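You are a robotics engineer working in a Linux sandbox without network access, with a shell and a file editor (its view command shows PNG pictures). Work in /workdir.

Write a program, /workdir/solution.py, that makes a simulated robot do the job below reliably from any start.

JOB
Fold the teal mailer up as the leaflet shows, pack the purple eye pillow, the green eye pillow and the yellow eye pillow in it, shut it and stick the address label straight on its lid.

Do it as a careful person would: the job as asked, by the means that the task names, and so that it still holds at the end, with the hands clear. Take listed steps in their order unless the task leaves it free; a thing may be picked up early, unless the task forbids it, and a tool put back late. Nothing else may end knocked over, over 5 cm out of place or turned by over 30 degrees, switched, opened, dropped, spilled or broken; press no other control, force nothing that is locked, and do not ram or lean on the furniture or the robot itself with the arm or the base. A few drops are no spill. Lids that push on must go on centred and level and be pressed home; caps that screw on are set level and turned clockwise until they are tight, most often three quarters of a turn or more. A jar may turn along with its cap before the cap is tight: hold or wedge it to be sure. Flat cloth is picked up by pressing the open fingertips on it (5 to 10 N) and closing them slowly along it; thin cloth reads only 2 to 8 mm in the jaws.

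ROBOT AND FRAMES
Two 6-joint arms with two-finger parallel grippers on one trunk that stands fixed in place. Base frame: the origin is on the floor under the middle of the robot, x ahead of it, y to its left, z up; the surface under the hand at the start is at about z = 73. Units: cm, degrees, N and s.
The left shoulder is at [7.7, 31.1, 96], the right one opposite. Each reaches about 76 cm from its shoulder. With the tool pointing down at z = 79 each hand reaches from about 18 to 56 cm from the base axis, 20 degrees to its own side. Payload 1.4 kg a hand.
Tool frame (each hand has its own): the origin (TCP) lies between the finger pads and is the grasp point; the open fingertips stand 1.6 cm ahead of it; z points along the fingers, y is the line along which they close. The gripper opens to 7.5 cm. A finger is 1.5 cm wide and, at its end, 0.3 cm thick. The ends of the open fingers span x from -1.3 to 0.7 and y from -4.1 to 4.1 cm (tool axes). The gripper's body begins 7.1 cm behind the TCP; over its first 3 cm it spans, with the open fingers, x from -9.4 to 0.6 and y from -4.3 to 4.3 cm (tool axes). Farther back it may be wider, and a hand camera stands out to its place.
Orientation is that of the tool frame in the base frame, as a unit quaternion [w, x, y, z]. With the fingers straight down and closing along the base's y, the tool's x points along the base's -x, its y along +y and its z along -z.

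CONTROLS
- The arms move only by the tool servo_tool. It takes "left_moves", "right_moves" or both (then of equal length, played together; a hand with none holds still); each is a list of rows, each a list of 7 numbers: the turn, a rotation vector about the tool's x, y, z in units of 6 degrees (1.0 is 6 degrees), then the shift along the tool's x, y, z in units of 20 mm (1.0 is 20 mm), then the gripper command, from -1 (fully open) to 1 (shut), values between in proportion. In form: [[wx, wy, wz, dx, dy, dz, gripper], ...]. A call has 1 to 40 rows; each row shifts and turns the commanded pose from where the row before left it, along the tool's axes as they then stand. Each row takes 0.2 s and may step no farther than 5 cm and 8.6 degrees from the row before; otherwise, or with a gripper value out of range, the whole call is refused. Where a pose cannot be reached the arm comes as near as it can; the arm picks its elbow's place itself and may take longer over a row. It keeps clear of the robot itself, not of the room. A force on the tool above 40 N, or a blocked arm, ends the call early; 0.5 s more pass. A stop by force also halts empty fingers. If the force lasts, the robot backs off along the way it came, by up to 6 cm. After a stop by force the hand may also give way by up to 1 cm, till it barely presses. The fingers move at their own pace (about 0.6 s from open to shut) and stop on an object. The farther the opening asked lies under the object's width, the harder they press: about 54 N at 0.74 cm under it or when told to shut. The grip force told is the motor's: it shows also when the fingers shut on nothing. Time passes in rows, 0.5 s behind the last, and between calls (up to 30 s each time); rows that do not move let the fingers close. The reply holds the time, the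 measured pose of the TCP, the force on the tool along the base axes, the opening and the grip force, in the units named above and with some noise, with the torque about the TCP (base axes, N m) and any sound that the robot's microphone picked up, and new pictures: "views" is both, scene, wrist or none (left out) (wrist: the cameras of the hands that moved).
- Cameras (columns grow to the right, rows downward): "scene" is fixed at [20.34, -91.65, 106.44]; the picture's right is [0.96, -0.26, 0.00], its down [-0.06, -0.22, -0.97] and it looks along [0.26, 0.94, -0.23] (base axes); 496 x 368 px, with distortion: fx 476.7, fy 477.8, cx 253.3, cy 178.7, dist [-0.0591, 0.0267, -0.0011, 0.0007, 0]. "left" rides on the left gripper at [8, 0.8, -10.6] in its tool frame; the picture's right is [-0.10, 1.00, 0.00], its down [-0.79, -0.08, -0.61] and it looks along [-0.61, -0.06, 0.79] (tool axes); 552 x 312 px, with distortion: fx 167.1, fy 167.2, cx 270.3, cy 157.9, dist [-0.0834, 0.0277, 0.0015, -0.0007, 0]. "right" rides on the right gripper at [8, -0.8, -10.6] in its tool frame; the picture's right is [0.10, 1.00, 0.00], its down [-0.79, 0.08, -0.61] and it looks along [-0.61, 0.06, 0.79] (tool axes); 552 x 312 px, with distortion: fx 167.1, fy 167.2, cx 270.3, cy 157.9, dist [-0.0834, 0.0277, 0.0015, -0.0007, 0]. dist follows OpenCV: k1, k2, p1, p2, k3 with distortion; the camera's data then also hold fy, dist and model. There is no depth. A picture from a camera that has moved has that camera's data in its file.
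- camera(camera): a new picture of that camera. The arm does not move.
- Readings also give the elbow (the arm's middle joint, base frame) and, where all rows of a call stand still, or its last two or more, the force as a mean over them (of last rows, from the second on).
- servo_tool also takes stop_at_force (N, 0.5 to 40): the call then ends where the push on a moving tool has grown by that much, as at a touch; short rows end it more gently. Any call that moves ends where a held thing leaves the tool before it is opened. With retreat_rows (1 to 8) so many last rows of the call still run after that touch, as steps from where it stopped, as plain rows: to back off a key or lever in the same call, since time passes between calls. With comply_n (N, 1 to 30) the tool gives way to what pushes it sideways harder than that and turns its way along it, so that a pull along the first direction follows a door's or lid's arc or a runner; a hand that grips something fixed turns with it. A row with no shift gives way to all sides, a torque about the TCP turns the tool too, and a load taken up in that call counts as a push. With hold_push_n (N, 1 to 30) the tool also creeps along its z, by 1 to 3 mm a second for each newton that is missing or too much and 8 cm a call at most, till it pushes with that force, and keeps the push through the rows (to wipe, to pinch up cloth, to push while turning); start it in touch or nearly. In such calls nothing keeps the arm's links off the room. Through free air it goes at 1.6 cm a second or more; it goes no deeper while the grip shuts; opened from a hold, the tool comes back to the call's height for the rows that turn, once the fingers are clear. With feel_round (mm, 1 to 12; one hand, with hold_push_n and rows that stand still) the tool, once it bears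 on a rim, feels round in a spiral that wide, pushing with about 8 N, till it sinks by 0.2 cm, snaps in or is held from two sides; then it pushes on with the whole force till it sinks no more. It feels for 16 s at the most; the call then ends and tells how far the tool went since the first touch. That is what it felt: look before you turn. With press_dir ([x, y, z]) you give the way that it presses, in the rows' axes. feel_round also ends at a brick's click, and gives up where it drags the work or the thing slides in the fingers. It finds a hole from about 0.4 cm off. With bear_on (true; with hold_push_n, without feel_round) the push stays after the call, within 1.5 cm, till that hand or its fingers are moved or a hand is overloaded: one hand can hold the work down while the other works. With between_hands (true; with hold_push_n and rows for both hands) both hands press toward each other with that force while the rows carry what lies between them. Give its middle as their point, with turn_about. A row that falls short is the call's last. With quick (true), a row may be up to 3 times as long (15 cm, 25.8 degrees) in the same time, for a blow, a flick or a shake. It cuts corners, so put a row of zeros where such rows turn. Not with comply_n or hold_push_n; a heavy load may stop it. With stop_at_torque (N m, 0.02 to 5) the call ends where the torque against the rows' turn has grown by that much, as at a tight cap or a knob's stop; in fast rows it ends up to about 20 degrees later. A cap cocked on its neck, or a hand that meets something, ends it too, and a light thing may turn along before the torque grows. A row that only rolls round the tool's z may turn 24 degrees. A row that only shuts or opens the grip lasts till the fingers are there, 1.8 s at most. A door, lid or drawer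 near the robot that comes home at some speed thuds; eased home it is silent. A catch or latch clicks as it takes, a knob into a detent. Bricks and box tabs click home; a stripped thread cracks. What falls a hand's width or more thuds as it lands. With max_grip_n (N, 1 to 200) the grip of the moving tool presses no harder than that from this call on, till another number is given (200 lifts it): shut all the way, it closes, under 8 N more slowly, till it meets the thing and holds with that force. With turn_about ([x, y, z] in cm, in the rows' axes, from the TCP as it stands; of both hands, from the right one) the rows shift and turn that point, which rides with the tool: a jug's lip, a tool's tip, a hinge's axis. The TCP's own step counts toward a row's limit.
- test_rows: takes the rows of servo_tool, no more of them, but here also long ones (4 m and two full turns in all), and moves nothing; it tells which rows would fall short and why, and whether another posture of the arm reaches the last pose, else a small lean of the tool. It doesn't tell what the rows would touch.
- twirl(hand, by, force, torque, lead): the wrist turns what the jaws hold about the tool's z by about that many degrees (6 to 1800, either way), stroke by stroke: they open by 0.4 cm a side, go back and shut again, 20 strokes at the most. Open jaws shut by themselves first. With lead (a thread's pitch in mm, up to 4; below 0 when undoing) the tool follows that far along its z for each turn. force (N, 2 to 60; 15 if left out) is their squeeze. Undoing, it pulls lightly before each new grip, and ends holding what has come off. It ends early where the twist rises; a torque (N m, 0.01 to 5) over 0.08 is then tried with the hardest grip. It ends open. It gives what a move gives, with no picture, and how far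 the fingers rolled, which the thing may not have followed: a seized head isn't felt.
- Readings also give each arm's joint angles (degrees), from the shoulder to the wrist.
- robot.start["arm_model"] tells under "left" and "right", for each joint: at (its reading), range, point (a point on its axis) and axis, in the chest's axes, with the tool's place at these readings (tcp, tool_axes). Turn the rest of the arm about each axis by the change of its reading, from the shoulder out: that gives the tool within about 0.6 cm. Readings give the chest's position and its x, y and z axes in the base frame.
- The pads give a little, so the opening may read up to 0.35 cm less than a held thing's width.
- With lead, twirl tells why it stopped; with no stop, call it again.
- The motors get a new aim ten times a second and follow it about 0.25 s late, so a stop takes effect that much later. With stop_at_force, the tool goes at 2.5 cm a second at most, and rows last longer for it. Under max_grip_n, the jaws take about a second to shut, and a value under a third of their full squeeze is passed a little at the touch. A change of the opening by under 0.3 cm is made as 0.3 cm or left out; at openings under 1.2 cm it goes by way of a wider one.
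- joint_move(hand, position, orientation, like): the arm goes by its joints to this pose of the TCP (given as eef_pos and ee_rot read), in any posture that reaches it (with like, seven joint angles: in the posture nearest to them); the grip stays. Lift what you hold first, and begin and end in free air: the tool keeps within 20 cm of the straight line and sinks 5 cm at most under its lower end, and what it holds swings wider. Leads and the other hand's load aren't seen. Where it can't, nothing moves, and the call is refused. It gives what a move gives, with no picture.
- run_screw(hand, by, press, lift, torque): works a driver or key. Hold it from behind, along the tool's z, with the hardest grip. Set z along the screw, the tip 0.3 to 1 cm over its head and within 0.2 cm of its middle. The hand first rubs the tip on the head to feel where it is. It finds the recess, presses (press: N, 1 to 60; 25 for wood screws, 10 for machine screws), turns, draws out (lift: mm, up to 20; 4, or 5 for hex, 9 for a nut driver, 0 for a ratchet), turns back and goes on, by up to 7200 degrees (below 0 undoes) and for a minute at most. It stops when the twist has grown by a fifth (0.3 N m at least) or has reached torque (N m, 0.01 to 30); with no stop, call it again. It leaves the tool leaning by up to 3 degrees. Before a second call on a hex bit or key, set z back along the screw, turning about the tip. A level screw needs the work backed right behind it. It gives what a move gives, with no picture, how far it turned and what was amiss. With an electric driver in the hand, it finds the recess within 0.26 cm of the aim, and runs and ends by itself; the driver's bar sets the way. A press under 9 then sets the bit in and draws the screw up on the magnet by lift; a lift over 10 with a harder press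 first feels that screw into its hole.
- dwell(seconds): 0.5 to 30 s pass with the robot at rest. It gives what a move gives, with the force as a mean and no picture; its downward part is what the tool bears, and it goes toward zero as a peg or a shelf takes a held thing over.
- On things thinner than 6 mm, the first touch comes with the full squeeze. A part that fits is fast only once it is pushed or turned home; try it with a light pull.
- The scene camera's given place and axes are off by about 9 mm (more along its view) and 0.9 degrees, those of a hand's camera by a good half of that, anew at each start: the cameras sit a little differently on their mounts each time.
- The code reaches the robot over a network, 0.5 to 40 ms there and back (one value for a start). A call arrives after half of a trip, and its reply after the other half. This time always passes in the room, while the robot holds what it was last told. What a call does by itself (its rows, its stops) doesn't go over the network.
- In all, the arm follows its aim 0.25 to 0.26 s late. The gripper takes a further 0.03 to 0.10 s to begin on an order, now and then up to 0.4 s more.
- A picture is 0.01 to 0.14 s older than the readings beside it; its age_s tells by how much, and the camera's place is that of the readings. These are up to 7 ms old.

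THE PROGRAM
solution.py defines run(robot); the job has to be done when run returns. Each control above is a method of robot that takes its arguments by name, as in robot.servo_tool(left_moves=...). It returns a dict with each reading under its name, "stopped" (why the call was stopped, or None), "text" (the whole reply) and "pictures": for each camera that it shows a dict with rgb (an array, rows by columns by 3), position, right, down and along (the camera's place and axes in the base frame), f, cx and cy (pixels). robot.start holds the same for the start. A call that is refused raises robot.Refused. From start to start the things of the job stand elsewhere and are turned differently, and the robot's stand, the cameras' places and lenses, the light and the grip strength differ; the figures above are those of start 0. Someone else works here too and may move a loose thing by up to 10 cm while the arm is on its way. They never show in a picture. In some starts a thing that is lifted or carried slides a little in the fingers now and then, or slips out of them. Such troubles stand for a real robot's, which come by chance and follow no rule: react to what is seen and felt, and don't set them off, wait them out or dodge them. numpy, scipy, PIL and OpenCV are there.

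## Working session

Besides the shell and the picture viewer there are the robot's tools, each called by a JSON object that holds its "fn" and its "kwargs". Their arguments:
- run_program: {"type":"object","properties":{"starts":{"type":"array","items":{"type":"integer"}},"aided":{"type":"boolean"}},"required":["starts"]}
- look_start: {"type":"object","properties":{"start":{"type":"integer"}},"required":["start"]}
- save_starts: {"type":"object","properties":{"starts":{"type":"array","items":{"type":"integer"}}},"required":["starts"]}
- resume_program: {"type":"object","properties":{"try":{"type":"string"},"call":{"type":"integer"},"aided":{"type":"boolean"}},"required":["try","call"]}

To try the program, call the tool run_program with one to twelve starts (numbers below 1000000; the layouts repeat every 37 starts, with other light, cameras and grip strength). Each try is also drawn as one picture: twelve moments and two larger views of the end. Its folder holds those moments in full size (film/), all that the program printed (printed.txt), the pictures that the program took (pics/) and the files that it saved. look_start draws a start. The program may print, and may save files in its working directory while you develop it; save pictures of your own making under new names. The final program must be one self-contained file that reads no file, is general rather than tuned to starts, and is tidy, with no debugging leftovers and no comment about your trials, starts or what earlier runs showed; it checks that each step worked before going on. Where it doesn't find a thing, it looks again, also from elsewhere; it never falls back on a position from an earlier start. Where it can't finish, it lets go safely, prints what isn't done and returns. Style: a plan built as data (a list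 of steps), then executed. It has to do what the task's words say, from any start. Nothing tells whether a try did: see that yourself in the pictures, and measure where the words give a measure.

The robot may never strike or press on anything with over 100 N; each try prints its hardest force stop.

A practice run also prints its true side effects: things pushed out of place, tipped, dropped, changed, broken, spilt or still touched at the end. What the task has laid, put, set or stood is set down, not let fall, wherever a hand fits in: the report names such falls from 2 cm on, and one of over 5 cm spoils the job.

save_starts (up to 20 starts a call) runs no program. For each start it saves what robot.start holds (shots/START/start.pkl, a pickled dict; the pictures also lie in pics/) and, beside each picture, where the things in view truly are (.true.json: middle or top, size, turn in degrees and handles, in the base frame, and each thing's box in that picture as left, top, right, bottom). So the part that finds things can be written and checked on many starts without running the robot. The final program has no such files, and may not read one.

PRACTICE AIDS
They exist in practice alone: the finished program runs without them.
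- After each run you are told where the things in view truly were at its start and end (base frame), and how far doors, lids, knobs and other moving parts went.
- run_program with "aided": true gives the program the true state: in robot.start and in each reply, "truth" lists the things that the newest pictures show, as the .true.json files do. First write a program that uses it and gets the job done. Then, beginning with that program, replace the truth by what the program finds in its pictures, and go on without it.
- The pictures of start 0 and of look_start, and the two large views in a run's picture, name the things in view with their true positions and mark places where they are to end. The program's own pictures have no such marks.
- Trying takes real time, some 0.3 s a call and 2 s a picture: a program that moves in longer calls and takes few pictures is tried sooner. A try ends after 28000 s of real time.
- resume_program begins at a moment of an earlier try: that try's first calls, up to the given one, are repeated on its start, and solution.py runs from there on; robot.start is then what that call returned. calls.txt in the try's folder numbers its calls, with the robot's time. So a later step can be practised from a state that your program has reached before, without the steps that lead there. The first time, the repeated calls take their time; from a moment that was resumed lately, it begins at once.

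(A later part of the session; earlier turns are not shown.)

```bash
cd /workdir; ls; wc -l src/*.py; cat src/1_geometry.py src/2_arms.py
```

```text
L.sh
__pycache__
ba.py
box.py
build.py
cal.py
cal2.py
cam.py
colfit.py
core.py
crop.py
design.py
dev.py
dp.py
dry.py
dry2.py
dryall.sh
ed.py
ex.py
fit.py
fitk.py
flat.py
kin.py
last.sh
lay.py
lg.sh
lib.py
mock.py
mont.py
old
ops.py
pics
poses.pkl
prog.py
runs
shots
solution.py
src
start0
t1.py
t2.py
t3.py
t4.py
t5.py
t6.py
t7.py
t8.py
t9.py
tab.py
tab2.py
tips.py
v
viz.py
world.py
   125 src/1_geometry.py
   281 src/2_arms.py
   123 src/3_card.py
   262 src/4_sight.py
   114 src/5_eyes.py
   102 src/6_things.py
   273 src/7a_poses.py
   171 src/7b_moves.py
   223 src/8a_survey.py
   285 src/8b_fold.py
   171 src/8c_finish.py
    53 src/9_plan.py
  2183 total
"""Fold the teal mailer, pack the three eye pillows in it, shut it and label it.

The flat mailer first serves as a calibration pattern for the arms and cameras. From then on a hinged model of the
card is fitted to the pictures after each step. Lengths are in cm, angles in degrees and forces in N.
"""
import copy
import itertools
import re

import cv2
import numpy as np
from scipy.optimize import minimize
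from scipy.spatial import cKDTree
from scipy.spatial.transform import Rotation

TABLE = 73.0
LEFT, RIGHT = HANDS = 'left', 'right'
SIDE = {LEFT: 1, RIGHT: -1}
OTHER = {LEFT: RIGHT, RIGHT: LEFT}
EX, EY, EZ = np.eye(3)
ZERO = np.zeros(3)
DOWN = np.diag([-1., 1, -1])


class Trouble(Exception):
    """A step did not work."""


# ---------------------------------------------------------------- geometry

def vec(*values):
    return np.array(values, float)


def sind(a):
    return np.sin(np.radians(a))


def cosd(a):
    return np.cos(np.radians(a))


def norm(v):
    return np.linalg.norm(v, axis=-1)


def unit(v):
    v = np.asarray(v, float)
    return v / (norm(v)[..., None] + 1e-12)


def wrap(a, period=360):
    return (a + period / 2) % period - period / 2


def ramp(x, *pairs):
    """The polyline through x0, y0, x1, y1, ... at x."""
    return np.interp(x, pairs[::2], pairs[1::2])


def from_rotvec(v):
    return Rotation.from_rotvec(np.array(v, float)).as_matrix()


def to_rotvec(R):
    return Rotation.from_matrix(R).as_rotvec()


def rot(axis, degrees):
    return from_rotvec(np.multiply.outer(np.radians(degrees), unit(axis)))


def flip(R):
    return np.swapaxes(R, -1, -2)


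def apply(R, v):
    return (R @ np.asarray(v, float)[..., None])[..., 0]


def frame(z, x=None, y=None):
    """The orientation with this z axis whose x (or y) axis lies nearest to the one given."""
    z = unit(z)
    y = unit(np.cross(z, x) if y is None else y - z * (y @ z))
    return np.column_stack([np.cross(y, z), y, z])


def tip(y=0., x=-.3):
    """A point at the end of the fingers, in the tool frame."""
    return vec(x, y, 1.55)


class Way:
    """A waypoint: the tool point `at` is at p, with orientation R and opening o, exerting force F and torque T."""

    def __init__(self, p, R, o=None, at=ZERO, F=ZERO, T=ZERO, joint=False):
        self.p, self.R, self.o, self.at, self.F, self.T, self.joint = p, R, o, at, F, T, joint

    def point(self, at=ZERO):
        return self.p + self.R @ (at - self.at)

    def but(self, shift=ZERO, **changes):
        way = copy.copy(self)
        way.__dict__.update({'p': self.p + shift, 'joint': False, **changes})
        return way

    def slack(self, shift=ZERO, **changes):
        return self.but(shift, **{'F': ZERO, 'T': ZERO, **changes})

    def turned(self, about, R):
        return self.but(p=about + R @ (self.p - about), R=R @ self.R)


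class Block:
    """An obstacle, to be passed at a distance of `room`."""

    def __init__(self, centre, yaw, size, room=1.):
        self.centre, self.yaw, self.half, self.room = vec(*centre), yaw, vec(*size) / 2, room
        self.R = rot(EZ, yaw)

    def distance(self, points):
        d = np.abs((points - self.centre) @ self.R) - self.half
        return norm(np.maximum(d, 0)) + np.minimum(d.max(-1), 0)


# ---------------------------------------------------------------- the arms

STIFFNESS = vec(80, 80, 80, 10, 10, 10)
PLAY = vec(.22, .32, .3, .28, .3, .25)
RANGE = vec((-148, 173), (-88, 118), (22, 175), (-88, 88), (2, 178), (-118, 118))
UPPER, FORE, LINK, WRIST = 26.4, vec(-6, 0, 24.5), 7.39, vec(4.4, 0, 16.63)
FINGER, PALM, MOTOR, CAMERA, JOINT, FOREARM, UPPER_ARM = range(7)
# Spread of the errors of joint zeros, tool shift and turn, shoulder shift and turn, and joint scales.
ERROR_SPREAD = np.repeat([3, .1, .3, .7, .6, .8], [6, 3, 3, 3, 3, 6])


def hand_balls(opening, side):
    """Balls (x, y, z, radius, part) that fill the hand, in the tool frame."""
    balls = []
    for z, back, thick in ((1.3, -.9, .35), (0, -1.6, .6), (-1.5, -2.6, 1), (-3, -4, 1.4), (-4.5, -5.6, 1.9),
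                           (-6, -7.6, 2.4)):
        r = max(thick / 2, .3)
        balls += [(x, k * (opening + thick) / 2, z, r, FINGER)
                  for k in (-1, 1) for x in np.linspace(back + r, .6 - r, max(2, int((.6 - back) / 1.2)))]
    balls += [(x, y, -8.6, 1.6, PALM) for x in (-7.9, -5.5, -3.3, -.9) for y in (-3.3, -1.1, 1.1, 3.3)]
    balls += [(-4.4, 0, z, 3, MOTOR) for z in (-12, -14.5, -17, -19)]
    balls += [(x, 0, -11, 1, CAMERA) for x in (0, 2, 4, 6)] + [(8.5, .8 * side, -11.2, 1.8, CAMERA)]
    return np.array(balls)


class Arm:
    """Kinematics of one arm, both as its motors read it and as it truly stands."""

    def __init__(self, chest, hand):
        self.side = SIDE[hand]
        self.base = vec(*chest) + vec(6, 30 * self.side, 0)
        self.errors, self.offset, self.load = np.zeros(len(ERROR_SPREAD)), ZERO, np.zeros((0, 5))

    def chain(self, q):
        """Tool place and orientation as read, and a point on and the direction of each joint's axis."""
        q, k = np.moveaxis(q, -1, 0), self.side
        R1 = rot(EZ, -k * q[0])
        R2, R3, R4 = (R1 @ rot(EY, a) for a in np.cumsum(q[1:4], 0))
        R = R4 @ rot(EX, k * (90 - q[4])) @ rot(EZ, -k * q[5])
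        P2 = self.base + 2 * R1[..., 0]
        P3 = P2 + UPPER * R2[..., 2]
        P4 = P3 + R3 @ FORE
        P5 = P4 + LINK * R4[..., 2]
        points = np.stack([P2 * 0 + self.base, P2, P3, P4, P5, P5], -2)
        axes = np.stack([-k * R1[..., 2], R1[..., 1], R1[..., 1], R1[..., 1], -k * R4[..., 0], -k * R[..., 2]], -2)
        return P5 + R @ WRIST, R, points, axes

    def inverse(self, p, R):
        """The joint angles at which the tool is read at this pose."""
        C, k, fore = p - R @ WRIST - self.base, self.side, norm(FORE)
        yaw = np.degrees(np.arctan2(C[..., 1], C[..., 0]))
        M = rot(EZ, -yaw) @ R
        pitch = np.degrees(np.arctan2(M[..., 0, 2], M[..., 2, 2]) + np.pi / 4) % 360 - 45
        r, z = norm(C[..., :2]) - 2 - LINK * sind(pitch), C[..., 2] - LINK * cosd(pitch)
        bend = np.arccos(np.clip((r * r + z * z - UPPER ** 2 - fore ** 2) / (2 * UPPER * fore), -1, 1))
        q2 = np.degrees(np.arctan2(r, z) - np.arctan2(fore * np.sin(bend), UPPER + fore * np.cos(bend)))
        q3 = np.degrees(bend - np.arctan2(FORE[0], FORE[2]))
        q5 = 90 + k * np.degrees(np.arcsin(np.clip(M[..., 1, 2], -1, 1)))
        q6 = -k * np.degrees(np.arctan2(M[..., 1, 0], M[..., 1, 1]))
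        return np.stack([-k * yaw, q2, q3, pitch - q2 - q3, q5, q6], -1)

    def true(self, q, errors=None):
        """Where the tool truly is at these joint readings."""
        e, offset = (self.errors, self.offset) if errors is None else (errors, ZERO)
        p, R = self.chain(q + e[:6] + e[18:] * (q - vec(30, 40, 95, 40, 90, 0)) / 57)[:2]
        lean, foot = from_rotvec(np.radians(e[15:18])), self.base - 4.1 * EZ
        R = lean @ R
        return foot + offset + e[12:15] + (p - foot) @ lean.T + R @ e[6:9], R @ from_rotvec(np.radians(e[9:12]))

    def solve(self, p, R):
        """The joint readings at which the tool truly has this pose."""
        aim_p, aim_R = p, R
        for _ in range(5):
            q = self.inverse(aim_p, aim_R)
            got_p, got_R = self.true(q)
            aim_p, aim_R = aim_p + p - got_p, R @ flip(got_R) @ aim_R
        return q

    def nearest(self, p, R, at=ZERO):
        """As solve, but within the joints' ranges: the tool point `at` keeps its place and the orientation gives."""
        q, low, high = self.solve(p, R), RANGE[:, 0] + 2.5, RANGE[:, 1] - 2.5
        if ((q >= low) & (q <= high)).all():
            return q
        for _ in range(12):
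            q = np.clip(q, low, high)
            (got_p, got_R), (points, axes) = self.true(q), self.chain(q)[2:]
            place = got_p + got_R @ at
            miss = np.concatenate([p + R @ at - place, 2 * to_rotvec(R @ flip(got_R))], -1)
            J = np.concatenate([np.cross(axes, place[..., None, :] - points), 2 * axes], -1)
            free = np.ones(q.shape, bool)
            for _ in range(3):
                K = J * free[..., None]
                step = np.linalg.solve(K @ flip(K) + .02 * np.eye(6), K @ miss[..., None])[..., 0]
                free &= ~((q <= low) & (step < 0) | (q >= high) & (step > 0))
            q = q + np.clip(np.degrees(step) * free, -15, 15)
        return np.clip(q, low, high)

    def joints(self, way):
        return self.nearest(way.point(), way.R, way.at)

    def miss(self, q, way):
        """By how many cm and degrees the tool misses a waypoint."""
        p, R = self.true(q)
        return norm(way.p - p - R @ way.at), np.degrees(norm(to_rotvec(way.R @ R.T)))

    @staticmethod
    def margin(q):
        return np.minimum(q - RANGE[:, 0], RANGE[:, 1] - q).min(-1)

    def sag(self, q, way, share):
        """How far the soft joints must be commanded beyond q to exert that share of a waypoint's load."""
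        p, R, points, axes = self.chain(q)
        levers = np.cross(axes, (p + R @ way.at)[..., None, :] - points) / 100
        return np.degrees((levers @ way.F + axes @ way.T) * share / STIFFNESS)

    def balls(self, q, opening):
        """Centres, radii and parts of balls that fill the arm."""
        p, R = self.true(q)
        points, axes = (np.moveaxis(a, -2, 0)[..., None, :] for a in self.chain(q)[2:])
        hand, t = np.r_[hand_balls(opening, self.side), self.load], np.linspace(0, 1, 8)[:, None]
        along = unit(points[3] - points[2])
        knee = points[2] + along * 1.4 + np.cross(along, axes[2]) * 5.8
        centres = [p[..., None, :] + hand[:, :3] @ flip(R), points[4] + self.side * 5.45 * axes[4], points[3],
                   knee + (points[3] - knee) * t, points[1] + (points[2] - points[1]) * t]
        return (np.concatenate(centres, -2), np.r_[hand[:, 3], 3.4, 4, [3.3] * 8, [3.8] * 8],
                np.r_[hand[:, 4], JOINT, JOINT, [FOREARM] * 8, [UPPER_ARM] * 8])


def clearance(balls, other=None, card=None, blocks=None, fingers=False):
    """Room to spare at each posture, by obstacle. The fingers may touch the card unless `fingers` is set."""
    C, r, part = balls
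    room = {'table': np.where(part > FINGER, C[..., 2] - 1.2, 999) - TABLE,
            'shelf': np.hypot(np.maximum(C[..., 0] - 16.5, 0), np.maximum(C[..., 2] - 83.4, 0)) - 1.8,
            'shoulder': norm(np.maximum(np.abs(np.abs(C) - vec(8, 30, 90)) - vec(7, 5, 9), 0)) - 1.2}
    room['shelf'][..., part >= FOREARM] = room['shoulder'][..., part >= JOINT] = 99
    if other is not None:
        room['arm'] = (norm(C[..., None, :] - other[0]) - other[1]).min(-1) - 2.2
    if card is not None:
        room['card'] = np.where(fingers | (part > FINGER), card.query(C)[0] - .5, 99)
    for name, block in (blocks or {}).items():
        room[name] = block.distance(C) - block.room
    return {name: (d - r).min(-1) for name, d in room.items()}


class Driver:
    """Leads the arms through waypoints, allowing for their calibration, softness and friction."""

    def __init__(self, robot):
        self.robot, self.last, self.clicks = robot, robot.start, 0
        self.arm = {h: Arm(robot.start['chest position'], h) for h in HANDS}
        self.command, self.way, self.aim, self.lead, self.trim = {}, {}, {}, {}, {}
        for h in HANDS:
            self.restart(h, self.opening(h))

    def reading(self, h):
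        return vec(*self.last[h + '_eef_pos']), Rotation.from_quat(np.roll(self.last[h + '_ee_rot'], -1)).as_matrix()

    def q(self, h):
        return self.arm[h].inverse(*self.reading(h))

    def pose(self, h):
        return self.arm[h].true(self.q(h))

    def point(self, h, at):
        p, R = self.pose(h)
        return p + R @ at

    def opening(self, h):
        return self.last[h + '_opening']

    def balls(self, h):
        return self.arm[h].balls(self.q(h), self.opening(h))

    def restart(self, h, opening):
        """Go on from where the arm is."""
        self.command[h], self.aim[h], self.way[h] = self.reading(h), self.q(h), Way(*self.pose(h), opening)
        self.lead[h], self.trim[h] = np.zeros(6), np.zeros(6)

    def recalibrate(self, h, errors):
        self.arm[h].errors = errors
        self.way[h] = Way(*self.arm[h].true(self.aim[h]), self.way[h].o)

    def set_offset(self, h, offset):
        self.way[h], self.arm[h].offset = self.way[h].but(offset - self.arm[h].offset), offset

    def heard(self, reply):
        self.last = reply
        self.clicks += reply['text'].count('click')
        return reply

    def wait(self, seconds):
        self.heard(self.robot.dwell(seconds=seconds))

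    def leg(self, h, end, q_end, rows):
        """The poses to command, row by row, on the way to the next waypoint."""
        arm, start, t = self.arm[h], self.way[h], np.arange(1, rows + 1)[:, None] / rows
        if end.joint:
            Q, self.trim[h] = self.aim[h] + (q_end - self.aim[h]) * t, np.zeros(6)
        else:
            R = start.R @ from_rotvec(to_rotvec(start.R.T @ end.R) * t)
            Q = arm.nearest(start.point(end.at) * (1 - t) + end.p * t - R @ end.at, R, end.at)
        lead = []
        for step in np.diff(Q, axis=0, prepend=[self.aim[h]]):
            self.lead[h] = np.clip(self.lead[h] + 1.5 * step, -PLAY, PLAY)
            lead.append(self.lead[h])
        self.way[h], self.aim[h] = end, q_end
        places, turns = arm.chain(Q + lead + self.trim[h] + arm.sag(Q, start, 1 - t) + arm.sag(Q, end, t))[:2]
        return [(p, R, end.o) for p, R in zip(places, turns)]

    def goals(self, ways, speed, turn):
        ends = {h: [self.arm[h].joints(w) for w in ws] for h, ws in ways.items()}
        for h, ws in ways.items():
            if any((self.arm[h].miss(q, w) > vec(1.5, 25)).any() for q, w in zip(ends[h], ws)):
                raise Trouble(f'the {h} hand cannot reach')
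        goals = {h: [] for h in ways}
        for i in range(len(next(iter(ways.values())))):
            seconds = .2
            for h, ws in ways.items():
                a, b = self.way[h], ws[i]
                seconds = max(seconds, np.abs(ends[h][i] - self.aim[h]).max() / max(turn, 40), norm(b.F - a.F) / 20,
                              norm(b.p - a.point(b.at)) / speed, np.degrees(norm(to_rotvec(a.R.T @ b.R))) / turn)
            for h, ws in ways.items():
                end = ws[i].but(o=self.way[h].o if ws[i].o is None else ws[i].o, joint=ws[i].joint)
                goals[h] += self.leg(h, end, ends[h][i], int(np.ceil(seconds * 5 - 1e-3)))
        return goals

    def rows(self, goals):
        """The servo rows that lead through these commanded poses, and the goal that each row serves."""
        rows, now, serves = {h: [] for h in goals}, dict(self.command), []
        for i in range(len(next(iter(goals.values())))):
            steps = {h: (g[i][0] - now[h][0], to_rotvec(now[h][1].T @ g[i][1])) for h, g in goals.items()}
            n = int(max(max(norm(d) / 4.8, np.degrees(norm(w)) / 8.4) for d, w in steps.values())) + 1
            serves += [i] * n
            for h, (d, w) in steps.items():
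                grip = np.clip(1 - goals[h][i][2] / 3.75, -1, 1)
                rows[h] += [np.r_[np.degrees(w) / 6 / n, d @ now[h][1] @ from_rotvec(w * j / n) / n / 2, grip].tolist()
                            for j in range(n)]
                now[h] = goals[h][i][:2]
        return rows, serves

    def move(self, ways, speed=10, turn=35, hold=0, grip=None):
        """Move one hand, or both together, through a waypoint or a list of them."""
        ways = {h: w if isinstance(w, list) else [w] for h, w in ways.items()}
        goals = {h: g + g[-1:] * hold for h, g in self.goals(ways, speed, turn).items()}
        options, before = {'max_grip_n': grip} if grip else {}, dict(self.command)
        for _ in range(6):
            rows, serves = self.rows(goals)
            for first in range(0, len(serves), 40):
                part = {h + '_moves': r[first:first + 40] for h, r in rows.items()}
                reply = self.heard(self.robot.servo_tool(**part, **options))
                stop = reply['stopped'] or ('a pose is out of reach' if 'out of reach' in reply['text'] else '')
                if stop:
                    break
            if not stop:
                self.command.update({h: g[-1][:2] for h, g in goals.items()})
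                return
            row = re.search(r'row (\d+)', stop)
            if 'held thing' not in stop or not row:
                break
            # Card that is let go of on purpose ends the call too: play the remaining rows.
            done = serves[min(first + int(row[1]) - 1, len(serves) - 1)]
            goals = {h: g[done:] for h, g in goals.items()}
            remaining = len(next(iter(goals.values())))
            for h in HANDS:
                self.command[h] = self.reading(h)
                goals.setdefault(h, [(*before[h], self.way[h].o)] * remaining)
        for h in HANDS:
            self.restart(h, self.way[h].o)
        raise Trouble(stop)

    def settle(self, h, tolerance=.15):
        """Trim away what the hand has come to rest off its waypoint."""
        way = self.way[h]
        for _ in range(3):
            miss, twist = self.arm[h].miss(self.q(h), Way(*self.arm[h].true(self.aim[h])))
            if miss < tolerance and twist < 6 * tolerance:
                break
            self.trim[h] = self.trim[h] + self.aim[h] - self.q(h)
            self.move({h: way.but()})
```

```bash
cd /workdir; cat src/3_card.py src/4_sight.py
```

```text
# ---------------------------------------------------------------- the mailer

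def card_panels():
    """Parent, a point of the crease, the direction away from it and the outline of each panel of the flat card.

    The origin is the middle of the base; u runs from its front to its back and v to the left.
    """
    def mirrored(half):
        return half + [(u, -v) for u, v in half[::-1]]

    panels = {'base': (None, None, None, mirrored([(-6.65, 10.8), (6.65, 10.8)])),
              'front': ('base', (-6.65, 0), (-1, 0), mirrored([(-6.65, 10.45), (-13.12, 10.45)])),
              'back': ('base', (6.65, 0), (1, 0), mirrored([(6.65, 10.45), (13.16, 10.45)])),
              'lid': ('back', (13.16, 0), (1, 0), mirrored([(13.16, 9.7), (26.1, 9.7)])),
              'tuck': ('lid', (26.1, 0), (1, 0), mirrored([(26.1, 9.3), (30.3, 9.1), (31.28, 8.67), (31.88, 7.6)]))}
    ear = [(6.9, 10.5), (6.9, 16.1), (7.3, 16.52), (11.3, 16.52), (12.78, 14.1), (12.92, 10.5)]
    wing = [(13.3, 9.7), (14.3, 11.88), (16.5, 13.82), (18.7, 15.04), (23.3, 15.04), (25.2, 9.7)]
    for h, k in SIDE.items():
        for name, parent, v, outline in (
                ('front ear', 'front', 10.5, [(-u, v) for u, v in ear]), ('back ear', 'back', 10.5, ear),
                ('outer', 'base', 10.8, [(-6.7, 10.8), (-6.7, 17.33), (6.7, 17.33), (6.7, 10.8)]),
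                ('top', f'{h} outer', 17.33, [(-6.43, 17.33), (-6.43, 18.01), (6.43, 18.01), (6.43, 17.33)]),
                ('inner', f'{h} top', 18.01, [(-6.43, 18.01), (-6.18, 24.27), (6.18, 24.27), (6.43, 18.01)]),
                ('wing', 'lid', 9.7, wing)):
            panels[f'{h} {name}'] = parent, (0, k * v), (0, k), [(u, k * v) for u, v in outline]
    return panels


def outline_samples():
    """Points along the panels' edges: their panel, place, outward direction and the crease that they lie on."""
    samples = []
    for i, (name, (_, _, _, outline)) in enumerate(PANELS.items()):
        outline = vec(*outline)
        for a, b in zip(outline, np.roll(outline, -1, 0)):
            length, along = norm(b - a), unit(b - a)
            out = vec(along[1], -along[0]) * np.sign((a - outline.mean(0)) @ vec(along[1], -along[0]))
            on = [j for j, (other, (parent, point, away, _)) in enumerate(PANELS.items())
                  if parent and name in (parent, other) and abs(out @ away) > .99 and abs((a - point) @ away) < .2]
            for t in np.linspace(.4, length - .4, int(length / .7)) if length > 1.2 else ():
                u, v = a + t * along
                notch_or_tab = u < -13 and abs(v) < 1.4 or abs(v) > 24 and 2.1 < abs(u) < 5
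                if not notch_or_tab:
                    samples.append((i, (u, v, 0), (*out, 0), on[0] if on else -1))
    return [np.array(column) for column in zip(*samples)]


def panel_grid(outline):
    outline = np.float32(outline)
    us, vs = (np.linspace(a, b, int((b - a) / .7) + 2) for a, b in zip(outline.min(0), outline.max(0)))
    return vec(*[(u, v, 0) for u in us for v in vs if cv2.pointPolygonTest(outline, (float(u), float(v)), True) > -.1])


def ancestors(name):
    return [name] + ancestors(PANELS[name][0]) if name else []


PANELS = card_panels()
NAMES = list(PANELS)
CORNERS = vec(*[[(*o[min(i, len(o) - 1)], 0) for i in range(8)] for *_, o in PANELS.values()])
CARRIES = np.array([[hinge in ancestors(name) for hinge in NAMES] for name in NAMES])
GRIDS = {name: panel_grid(panel[3]) for name, panel in PANELS.items()}
EDGE_PANEL, EDGE_POINT, EDGE_OUT, EDGE_CREASE = outline_samples()


def crease(angle, length, rest=0):
    """The moment, in N cm, that holds a crease of this length at this angle."""
    return length / 42 * np.clip(angle - rest, 0, .33 * angle + 10.7)


class Card:
    """The mailer's place on the table and the angle of each crease."""

    def __init__(self, x, y, yaw):
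        self.centre, self.yaw = vec(x, y, TABLE), yaw
        self.angle = dict.fromkeys(PANELS, 0.)

    def copy(self, place=None, angles=()):
        card = Card(*(place if place is not None else self.place()))
        card.angle = {**self.angle, **dict(angles)}
        return card

    def place(self):
        return vec(*self.centre[:2], self.yaw)

    def axes(self):
        return rot(EZ, self.yaw)

    def towards(self, u, v, z=0):
        return vec(u * cosd(self.yaw) - v * sind(self.yaw), u * sind(self.yaw) + v * cosd(self.yaw), z)

    def at(self, u, v, z=0):
        return self.centre + self.towards(u, v, z)

    def ori(self, tilt=0, lean=0, roll=0):
        """Fingers down, with the wrist tilted along u and leaning along v, and all that turned by roll."""
        return rot(EZ, self.yaw + roll) @ rot(EX, -lean) @ rot(EY, tilt) @ DOWN

    def frames(self, angles=()):
        """For each panel the rotation and shift that take the flat card's coordinates to the base frame."""
        angle, frames = {**self.angle, **dict(angles)}, {'base': (self.axes(), self.centre + .15 * EZ)}
        for name, (parent, point, away, _) in list(PANELS.items())[1:]:
            (R, t), turn, point = frames[parent], rot((away[1], -away[0], 0), angle[name]), vec(*point, 0)
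            frames[name] = R @ turn, t + R @ (point - turn @ point)
        return frames

    def on(self, name, u, v, w=0, angles=()):
        R, t = self.frames(angles)[name]
        return t + R @ vec(u, v, w)

    def corners(self):
        R, t = (np.array(a) for a in zip(*self.frames().values()))
        return t[:, None] + CORNERS @ flip(R)

    def cloud(self):
        return np.vstack([t + GRIDS[name] @ R.T for name, (R, t) in self.frames().items()])

    def raised(self):
        """A search tree of the points that stand off the table, or None."""
        points = self.cloud()
        points = points[points[:, 2] > TABLE + .8]
        return cKDTree(points) if len(points) else None


# ---------------------------------------------------------------- seeing the mailer

def sample(image, pixels):
    x, y = np.float32(np.moveaxis(pixels, -1, 0))
    return cv2.remap(image, x, y, cv2.INTER_LINEAR, borderMode=cv2.BORDER_REPLICATE)


def tealness(rgb):
    return (np.minimum(rgb[..., 1], 1.15 * rgb[..., 2]) - rgb[..., 0]) / (rgb.mean(-1) + 15)


def pose_spread(shift, turn):
    return np.diag(np.repeat([shift, turn], 3) ** 2.)


class View:
    """A picture, its camera's pose, the covariance of that pose and the balls of the robot that may hide things."""

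    def __init__(self, picture, p, R, covariance, balls):
        self.rgb = cv2.GaussianBlur(np.float32(picture['rgb']), (0, 0), .5)
        self.focus, self.middle = vec(picture['f'], picture['fy']), vec(picture['cx'], picture['cy'])
        self.distortion, self.size = vec(*picture['dist']), vec(*self.rgb.shape[1::-1])
        self.p, self.R, self.covariance, self.balls = p, R, covariance, balls
        self.coarse = None

    def moved(self, error):
        view = copy.copy(self)
        view.p, view.R = self.p + error[:3], from_rotvec(np.radians(error[3:])) @ self.R
        view.coarse = None
        return view

    def project(self, points):
        X = (points - self.p) @ self.R
        x, y = np.moveaxis(X[..., :2] / np.maximum(X[..., 2:], .01), -1, 0)
        r, (k1, k2, p1, p2, k3) = np.minimum(x * x + y * y, 6), self.distortion
        scale = 1 + r * (k1 + r * (k2 + r * k3))
        return np.stack([x * scale + 2 * p1 * x * y + p2 * (r + 2 * x * x),
                         y * scale + p1 * (r + 2 * y * y) + 2 * p2 * x * y], -1) * self.focus + self.middle

    def rays(self, pixels):
        plane = (np.reshape(pixels, (-1, 1, 2)) - self.middle) / self.focus
        plane = cv2.undistortPointsIter(plane, np.eye(3), self.distortion, None, None, (3, 40, 1e-9))[:, 0]
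        return unit(np.c_[plane, np.ones(len(plane))]) @ self.R.T

    def hidden(self, rays, distance):
        """Whether the robot stands in these rays before that distance."""
        centres, radii, distance = self.balls[0] - self.p, self.balls[1] + .4, np.reshape(distance, (-1, 1))
        along = rays @ centres.T
        near = (along > 0) & (norm(centres) ** 2 - along ** 2 < radii ** 2) & (norm(centres) > radii + 2.5)
        at_shelf = self.p + rays * np.maximum((83.4 - self.p[2]) / np.minimum(rays[:, 2:], -1e-3), 0)
        return (near & (along - radii < distance)).any(1) | (at_shelf[:, 0] < 17.5) & (abs(at_shelf[:, 1]) < 42)

    def shows(self, points):
        pixels = self.project(points)
        inside = ((pixels > 4) & (pixels < self.size - 5)).all(-1) & ((points - self.p) @ self.R[:, 2] > 4)
        inside[inside] = ~self.hidden(unit(points[inside] - self.p), norm(points[inside] - self.p))
        return inside

    def evidence(self):
        """A coarse fan of rays, each with +1 if it shows teal, -1 if it shows something else, 0 if unknown."""
        if self.coarse is None:
            step = 3 if self.focus[0] > 250 else 4
            pixels = np.mgrid[2:self.size[0] - 2:step, 2:self.size[1] - 2:step].transpose(1, 2, 0)
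            rgb, rays = sample(self.rgb, pixels).reshape(-1, 3), self.rays(pixels)
            vote = np.clip((tealness(rgb) - .14) / .12, -1, 1)
            vote[(rgb.min(1) > 235) | (rgb.max(1) < 14) | self.hidden(rays, 999) & (vote < .99)] = 0
            self.coarse = rays[vote != 0], vote[vote != 0]
        return self.coarse


def pierced(corners, eye, rays):
    """For each ray from the eye, which of the panels it passes through."""
    spokes = corners - eye
    fences = np.cross(spokes, np.roll(spokes, -1, 1))
    fences *= np.sign((fences.sum(1) * spokes.mean(1)).sum(-1))[:, None, None]
    inside = np.float32(fences.reshape(-1, 3)) @ np.float32(rays.T) >= 0
    return inside.reshape(len(corners), 8, -1).all(1).T


def depth(corners, normals, eye, rays):
    """How far each ray runs to the card, and the panel that it meets."""
    reach = ((corners[:, 0] - eye) * normals).sum(1) / (rays @ normals.T + 1e-9)
    reach = np.where(pierced(corners, eye, rays), reach, np.inf)
    return reach.min(1), reach.argmin(1)


class Cover:
    """Scores how well a card covers what is teal around a place, and nothing else."""

    def __init__(self, views, around, radius):
        self.fans = []
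        for view in views:
            rays, votes = view.evidence()
            near = norm(np.cross(rays, around - view.p)) < radius
            self.fans.append((view.p, rays[near], votes[near]))

    def score(self, card):
        corners = card.corners()
        return sum(votes @ pierced(corners, eye, rays).any(1) for eye, rays, votes in self.fans if len(rays))

    def best_place(self, card, step):
        start = card.place()
        found = minimize(lambda place: -self.score(card.copy(place)), start, method='Nelder-Mead',
                         options={'initial_simplex': start + np.r_[[ZERO], np.diag([step, step, 3 * step])],
                                  'xatol': .15, 'fatol': 5, 'maxfev': 90})
        return card.copy(found.x)

    def best_angle(self, card, name, low, high):
        """The crease's angle by the outline; it stays as it is unless another is clearly better."""
        angles = np.r_[card.angle[name], np.arange(low, high, 4.)]
        scores = vec(*[self.score(card.copy(angles={name: a})) for a in angles])
        return angles[(scores - np.abs(angles - angles[0]) * .25 - 3 * (angles != angles[0])).argmax()]


def visible_edges(card, view):
    """The card's edges as a view should show them: pixel, normal, whether card lies beyond, and derivatives."""
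    frames, corners = card.frames(), card.corners()
    R, t = (np.array(a) for a in zip(*frames.values()))
    points, out = t[EDGE_PANEL] + apply(R[EDGE_PANEL], EDGE_POINT), apply(R[EDGE_PANEL], EDGE_OUT)
    sight, normal = unit(points - view.p), R[EDGE_PANEL, :, 2]
    bent = np.abs(vec(*card.angle.values(), 90))[EDGE_CREASE] > 25
    keep = bent & view.shows(points)
    keep[keep] = depth(corners, R[..., 2], view.p, sight[keep])[0] > norm(points[keep] - view.p) - .25
    points, out, sight, normal, panel = (a[keep] for a in (points, out, sight, normal, EDGE_PANEL))
    facing, distance = (normal * sight).sum(1), norm(points - view.p)
    across = unit(np.cross(np.cross(normal, out), sight))
    across *= np.sign((across * out).sum(1))[:, None]
    points = points - normal * (np.sign(facing) * np.where((out * sight).sum(1) < 0, .05, .12))[:, None]
    gap = np.maximum(.3, 2.5 * distance / view.focus[0])[:, None]
    beyond, met = depth(corners, R[..., 2], view.p, unit(points + gap * across - view.p))
    within = depth(corners, R[..., 2], view.p, unit(points - gap * across - view.p))[0]
    backed = np.isfinite(beyond)
    flush = backed & (np.abs((R[met, :, 2] * normal).sum(1)) > .9)
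    keep = np.isfinite(within) & ~flush & (np.abs(facing) > .08)
    points, across, panel, backed, tangent = (a[keep] for a in (points, across, panel, backed, np.cross(normal, out)))
    pixels = view.project(points)
    slope = np.stack([view.project(points + 1e-3 * e) - pixels for e in np.eye(3)], -1) * 1e3
    normals = unit(apply(slope, tangent))[:, ::-1] * (1, -1)
    normals *= np.sign((normals * apply(slope, across)).sum(1))[:, None]
    gradient = apply(flip(slope), normals)

    def turning(about):
        return np.radians(np.cross(points - about, gradient))

    by_card = [gradient[:, 0], gradient[:, 1], turning(card.centre)[:, 2]]
    for i, (name, (_, point, away, _)) in list(enumerate(PANELS.items()))[1:]:
        by_card.append(CARRIES[panel, i] * (turning(t[i] + R[i] @ vec(*point, 0)) @ R[i] @ vec(away[1], -away[0], 0)))
    return pixels, normals, backed, np.column_stack(by_card), -np.c_[gradient, turning(view.p)]


def find_edges(view, pixels, normals, backed, doubt):
    """How far along its normal each edge is found, whether it is, and whether it is lost in glare."""
    reach = int(min(3 * doubt.max(initial=0), 45)) + 6
    s = np.arange(-reach, reach + .1, .5)
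    rgb = sample(view.rgb, pixels[:, None] + normals[:, None] * s[:, None])
    teal, shade = tealness(rgb), np.log(rgb[..., 1] + 12)
    inner, outer = np.minimum(teal[:, :-12], teal[:, 2:-10]), teal[:, 10:-2]
    rim = np.clip((teal[:, 4:-8] - teal[:, 8:-4]) / (np.abs(inner) + .3), 0, 2) * (outer < .5 * inner - .03)
    fold = np.clip(np.abs(shade[:, 4:-8] - shade[:, 8:-4]) * 2, 0, 2)
    strength = np.where(backed[:, None], fold, rim) * (inner > .12)
    score = np.minimum(strength, .5 + .2 * strength) * np.exp(-.5 * (s[6:-6] / (1.5 * doubt[:, None] + 1.5)) ** 2)
    rows, best = np.arange(len(pixels))[:, None], score.argmax(1)[:, None]
    mixed = np.where(backed[:, None], rgb[..., 1], rgb[..., 1] + rgb[..., 2] - 2 * rgb[..., 0])
    mixed = mixed[rows, best + 6 + np.arange(-4, 5)]
    share = np.clip((mixed - mixed[:, -1:]) / (mixed[:, :1] - mixed[:, -1:] + 1e-6), 0, 1)
    glare = rgb[:, 2 * reach - 4].min(1) > 225
    return s[best[:, 0] + 6] + (share.sum(1) - 4.5) * .5, score.max(1) > .15, glare


class Fit:
    """Fits the card's place and creases, and the poses of the cameras, to the edges in some views."""

    def __init__(self, card, views, spread):
        """spread: how far x, y, yaw and each crease may be off."""
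        n = len(spread)
        prior = np.diag(np.r_[np.square(spread), np.zeros(6 * len(views))])
        for i, view in enumerate(views):
            prior[n + 6 * i:n + 6 * i + 6, n + 6 * i:n + 6 * i + 6] = view.covariance
        x, covariance, stiffness = np.zeros(len(prior)), prior, np.linalg.inv(prior)
        for loose in (0, .25, .08, .02, .005, 0, 0):
            self.pose(card, views, x)
            J, offset, noise, doubt, backed, found, glare = self.observe(n, covariance + loose * prior)
            use = found & (~backed | (doubt < 3))
            step = np.zeros(len(x))
            for width in (1.5, .7, .3, .15):
                miss = offset - J @ step
                weight = use / (1 + (miss / (.8 + width * doubt)) ** 2) ** 2 / noise
                self.information = J.T @ (J * weight[:, None])
                covariance = np.linalg.inv(self.information + stiffness)
                step = covariance @ (J.T @ (weight * offset) - stiffness @ x)
            x = x + step
        self.pose(card, views, x)
        self.covariance, self.errors = covariance, x[n:].reshape(-1, 6)
        self.doubt = dict(zip(['x', 'y', 'yaw'] + NAMES[1:], np.sqrt(np.diag(covariance))))
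        good = found & (np.abs(miss) < 1.5)
        self.matched = (good & ~backed).sum()
        self.missed = (~backed & ~good & ~glare).sum()
        self.share = self.matched / max(self.matched + self.missed, 1)

    def pose(self, card, views, x):
        n = len(NAMES) + 2
        self.card = card.copy(card.place() + x[:3], {name: card.angle[name] + d for name, d in zip(NAMES[1:], x[3:])})
        self.views = [view.moved(error) for view, error in zip(views, x[n:].reshape(-1, 6))]

    def observe(self, n, covariance):
        parts = []
        for i, view in enumerate(self.views):
            pixels, normals, backed, by_card, by_camera = visible_edges(self.card, view)
            J = np.zeros((len(pixels), len(covariance)))
            J[:, :n], J[:, n + 6 * i:n + 6 * i + 6] = by_card, by_camera
            doubt = np.sqrt(((J @ covariance) * J).sum(1))
            offset, *flags = find_edges(view, pixels, normals, backed, doubt) if len(J) else (doubt, backed, backed)
            noise = 4 * (.4 ** 2 + (.06 * norm(by_camera[:, :3])) ** 2) * (1 + 3 * backed)
            parts.append((J, offset, noise, doubt, backed, *flags))
        return [np.concatenate(column) for column in zip(*parts)]


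def card_spread(shift, turn, creases=(), others=.01):
    return np.r_[shift, shift, turn, [dict(creases).get(name, others) for name in NAMES[1:]]]


def track(card, views, unsure, shift, turn):
    """The best fit of a card that may have moved; `unsure` tells how far the creases may be off."""
    cover, spread = Cover(views, card.at(4, 0, 4), 42), card_spread(shift, turn, unsure, .7)

    def rebent(guess):
        for name, doubt in unsure.items():
            if doubt > 7:
                low, high = np.clip(guess.angle[name] + vec(-8, 5) * doubt, -10, 178)
                guess = guess.copy(angles={name: cover.best_angle(guess, name, low, high)})
        return guess

    def quality(fit):
        return fit.matched - .7 * fit.missed + cover.score(fit.card) / 15

    best = max((Fit(guess, views, spread) for guess in (card, rebent(card))), key=quality)
    if best.share < .8:
        starts = [card.copy(card.place() + (x, y, 0)) for x in (0, -6, 6) for y in (0, -6, 6)]
        moved = cover.best_place(max(starts, key=cover.score), 2)
        wide = card_spread(1, 4, {name: doubt + 3 for name, doubt in unsure.items()}, 2)
        other = max((Fit(guess, views, wide) for guess in (card, moved, rebent(moved))), key=quality)
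        best = other if quality(other) > quality(best) + 10 else best
    return best


def find_flat(views):
    """Search the whole table for the flat card; None if no teal is in sight."""
    spots = []
    for view in views:
        rays, votes = view.evidence()
        rays = rays[(votes > .5) & (rays[:, 2] < -.2)]
        spots += list((view.p + rays * ((TABLE - view.p[2]) / rays[:, 2:]))[:, :2])
    spots = vec(*[s for s in spots if 5 < s[0] < 65 and abs(s[1]) < 55])
    if len(spots) < 50:
        return None
    x, y = np.median(spots, 0)
    cover = Cover(views, vec(x, y, TABLE), 50)
    guesses = [Card(x + dx, y + dy, yaw) for dx in (-10, -3, 4) for dy in (-8, 0, 8) for yaw in range(-60, 61, 20)]
    guesses = sorted(guesses, key=cover.score)[-2:]
    return max((cover.best_place(card, 3) for card in guesses), key=cover.score)
```

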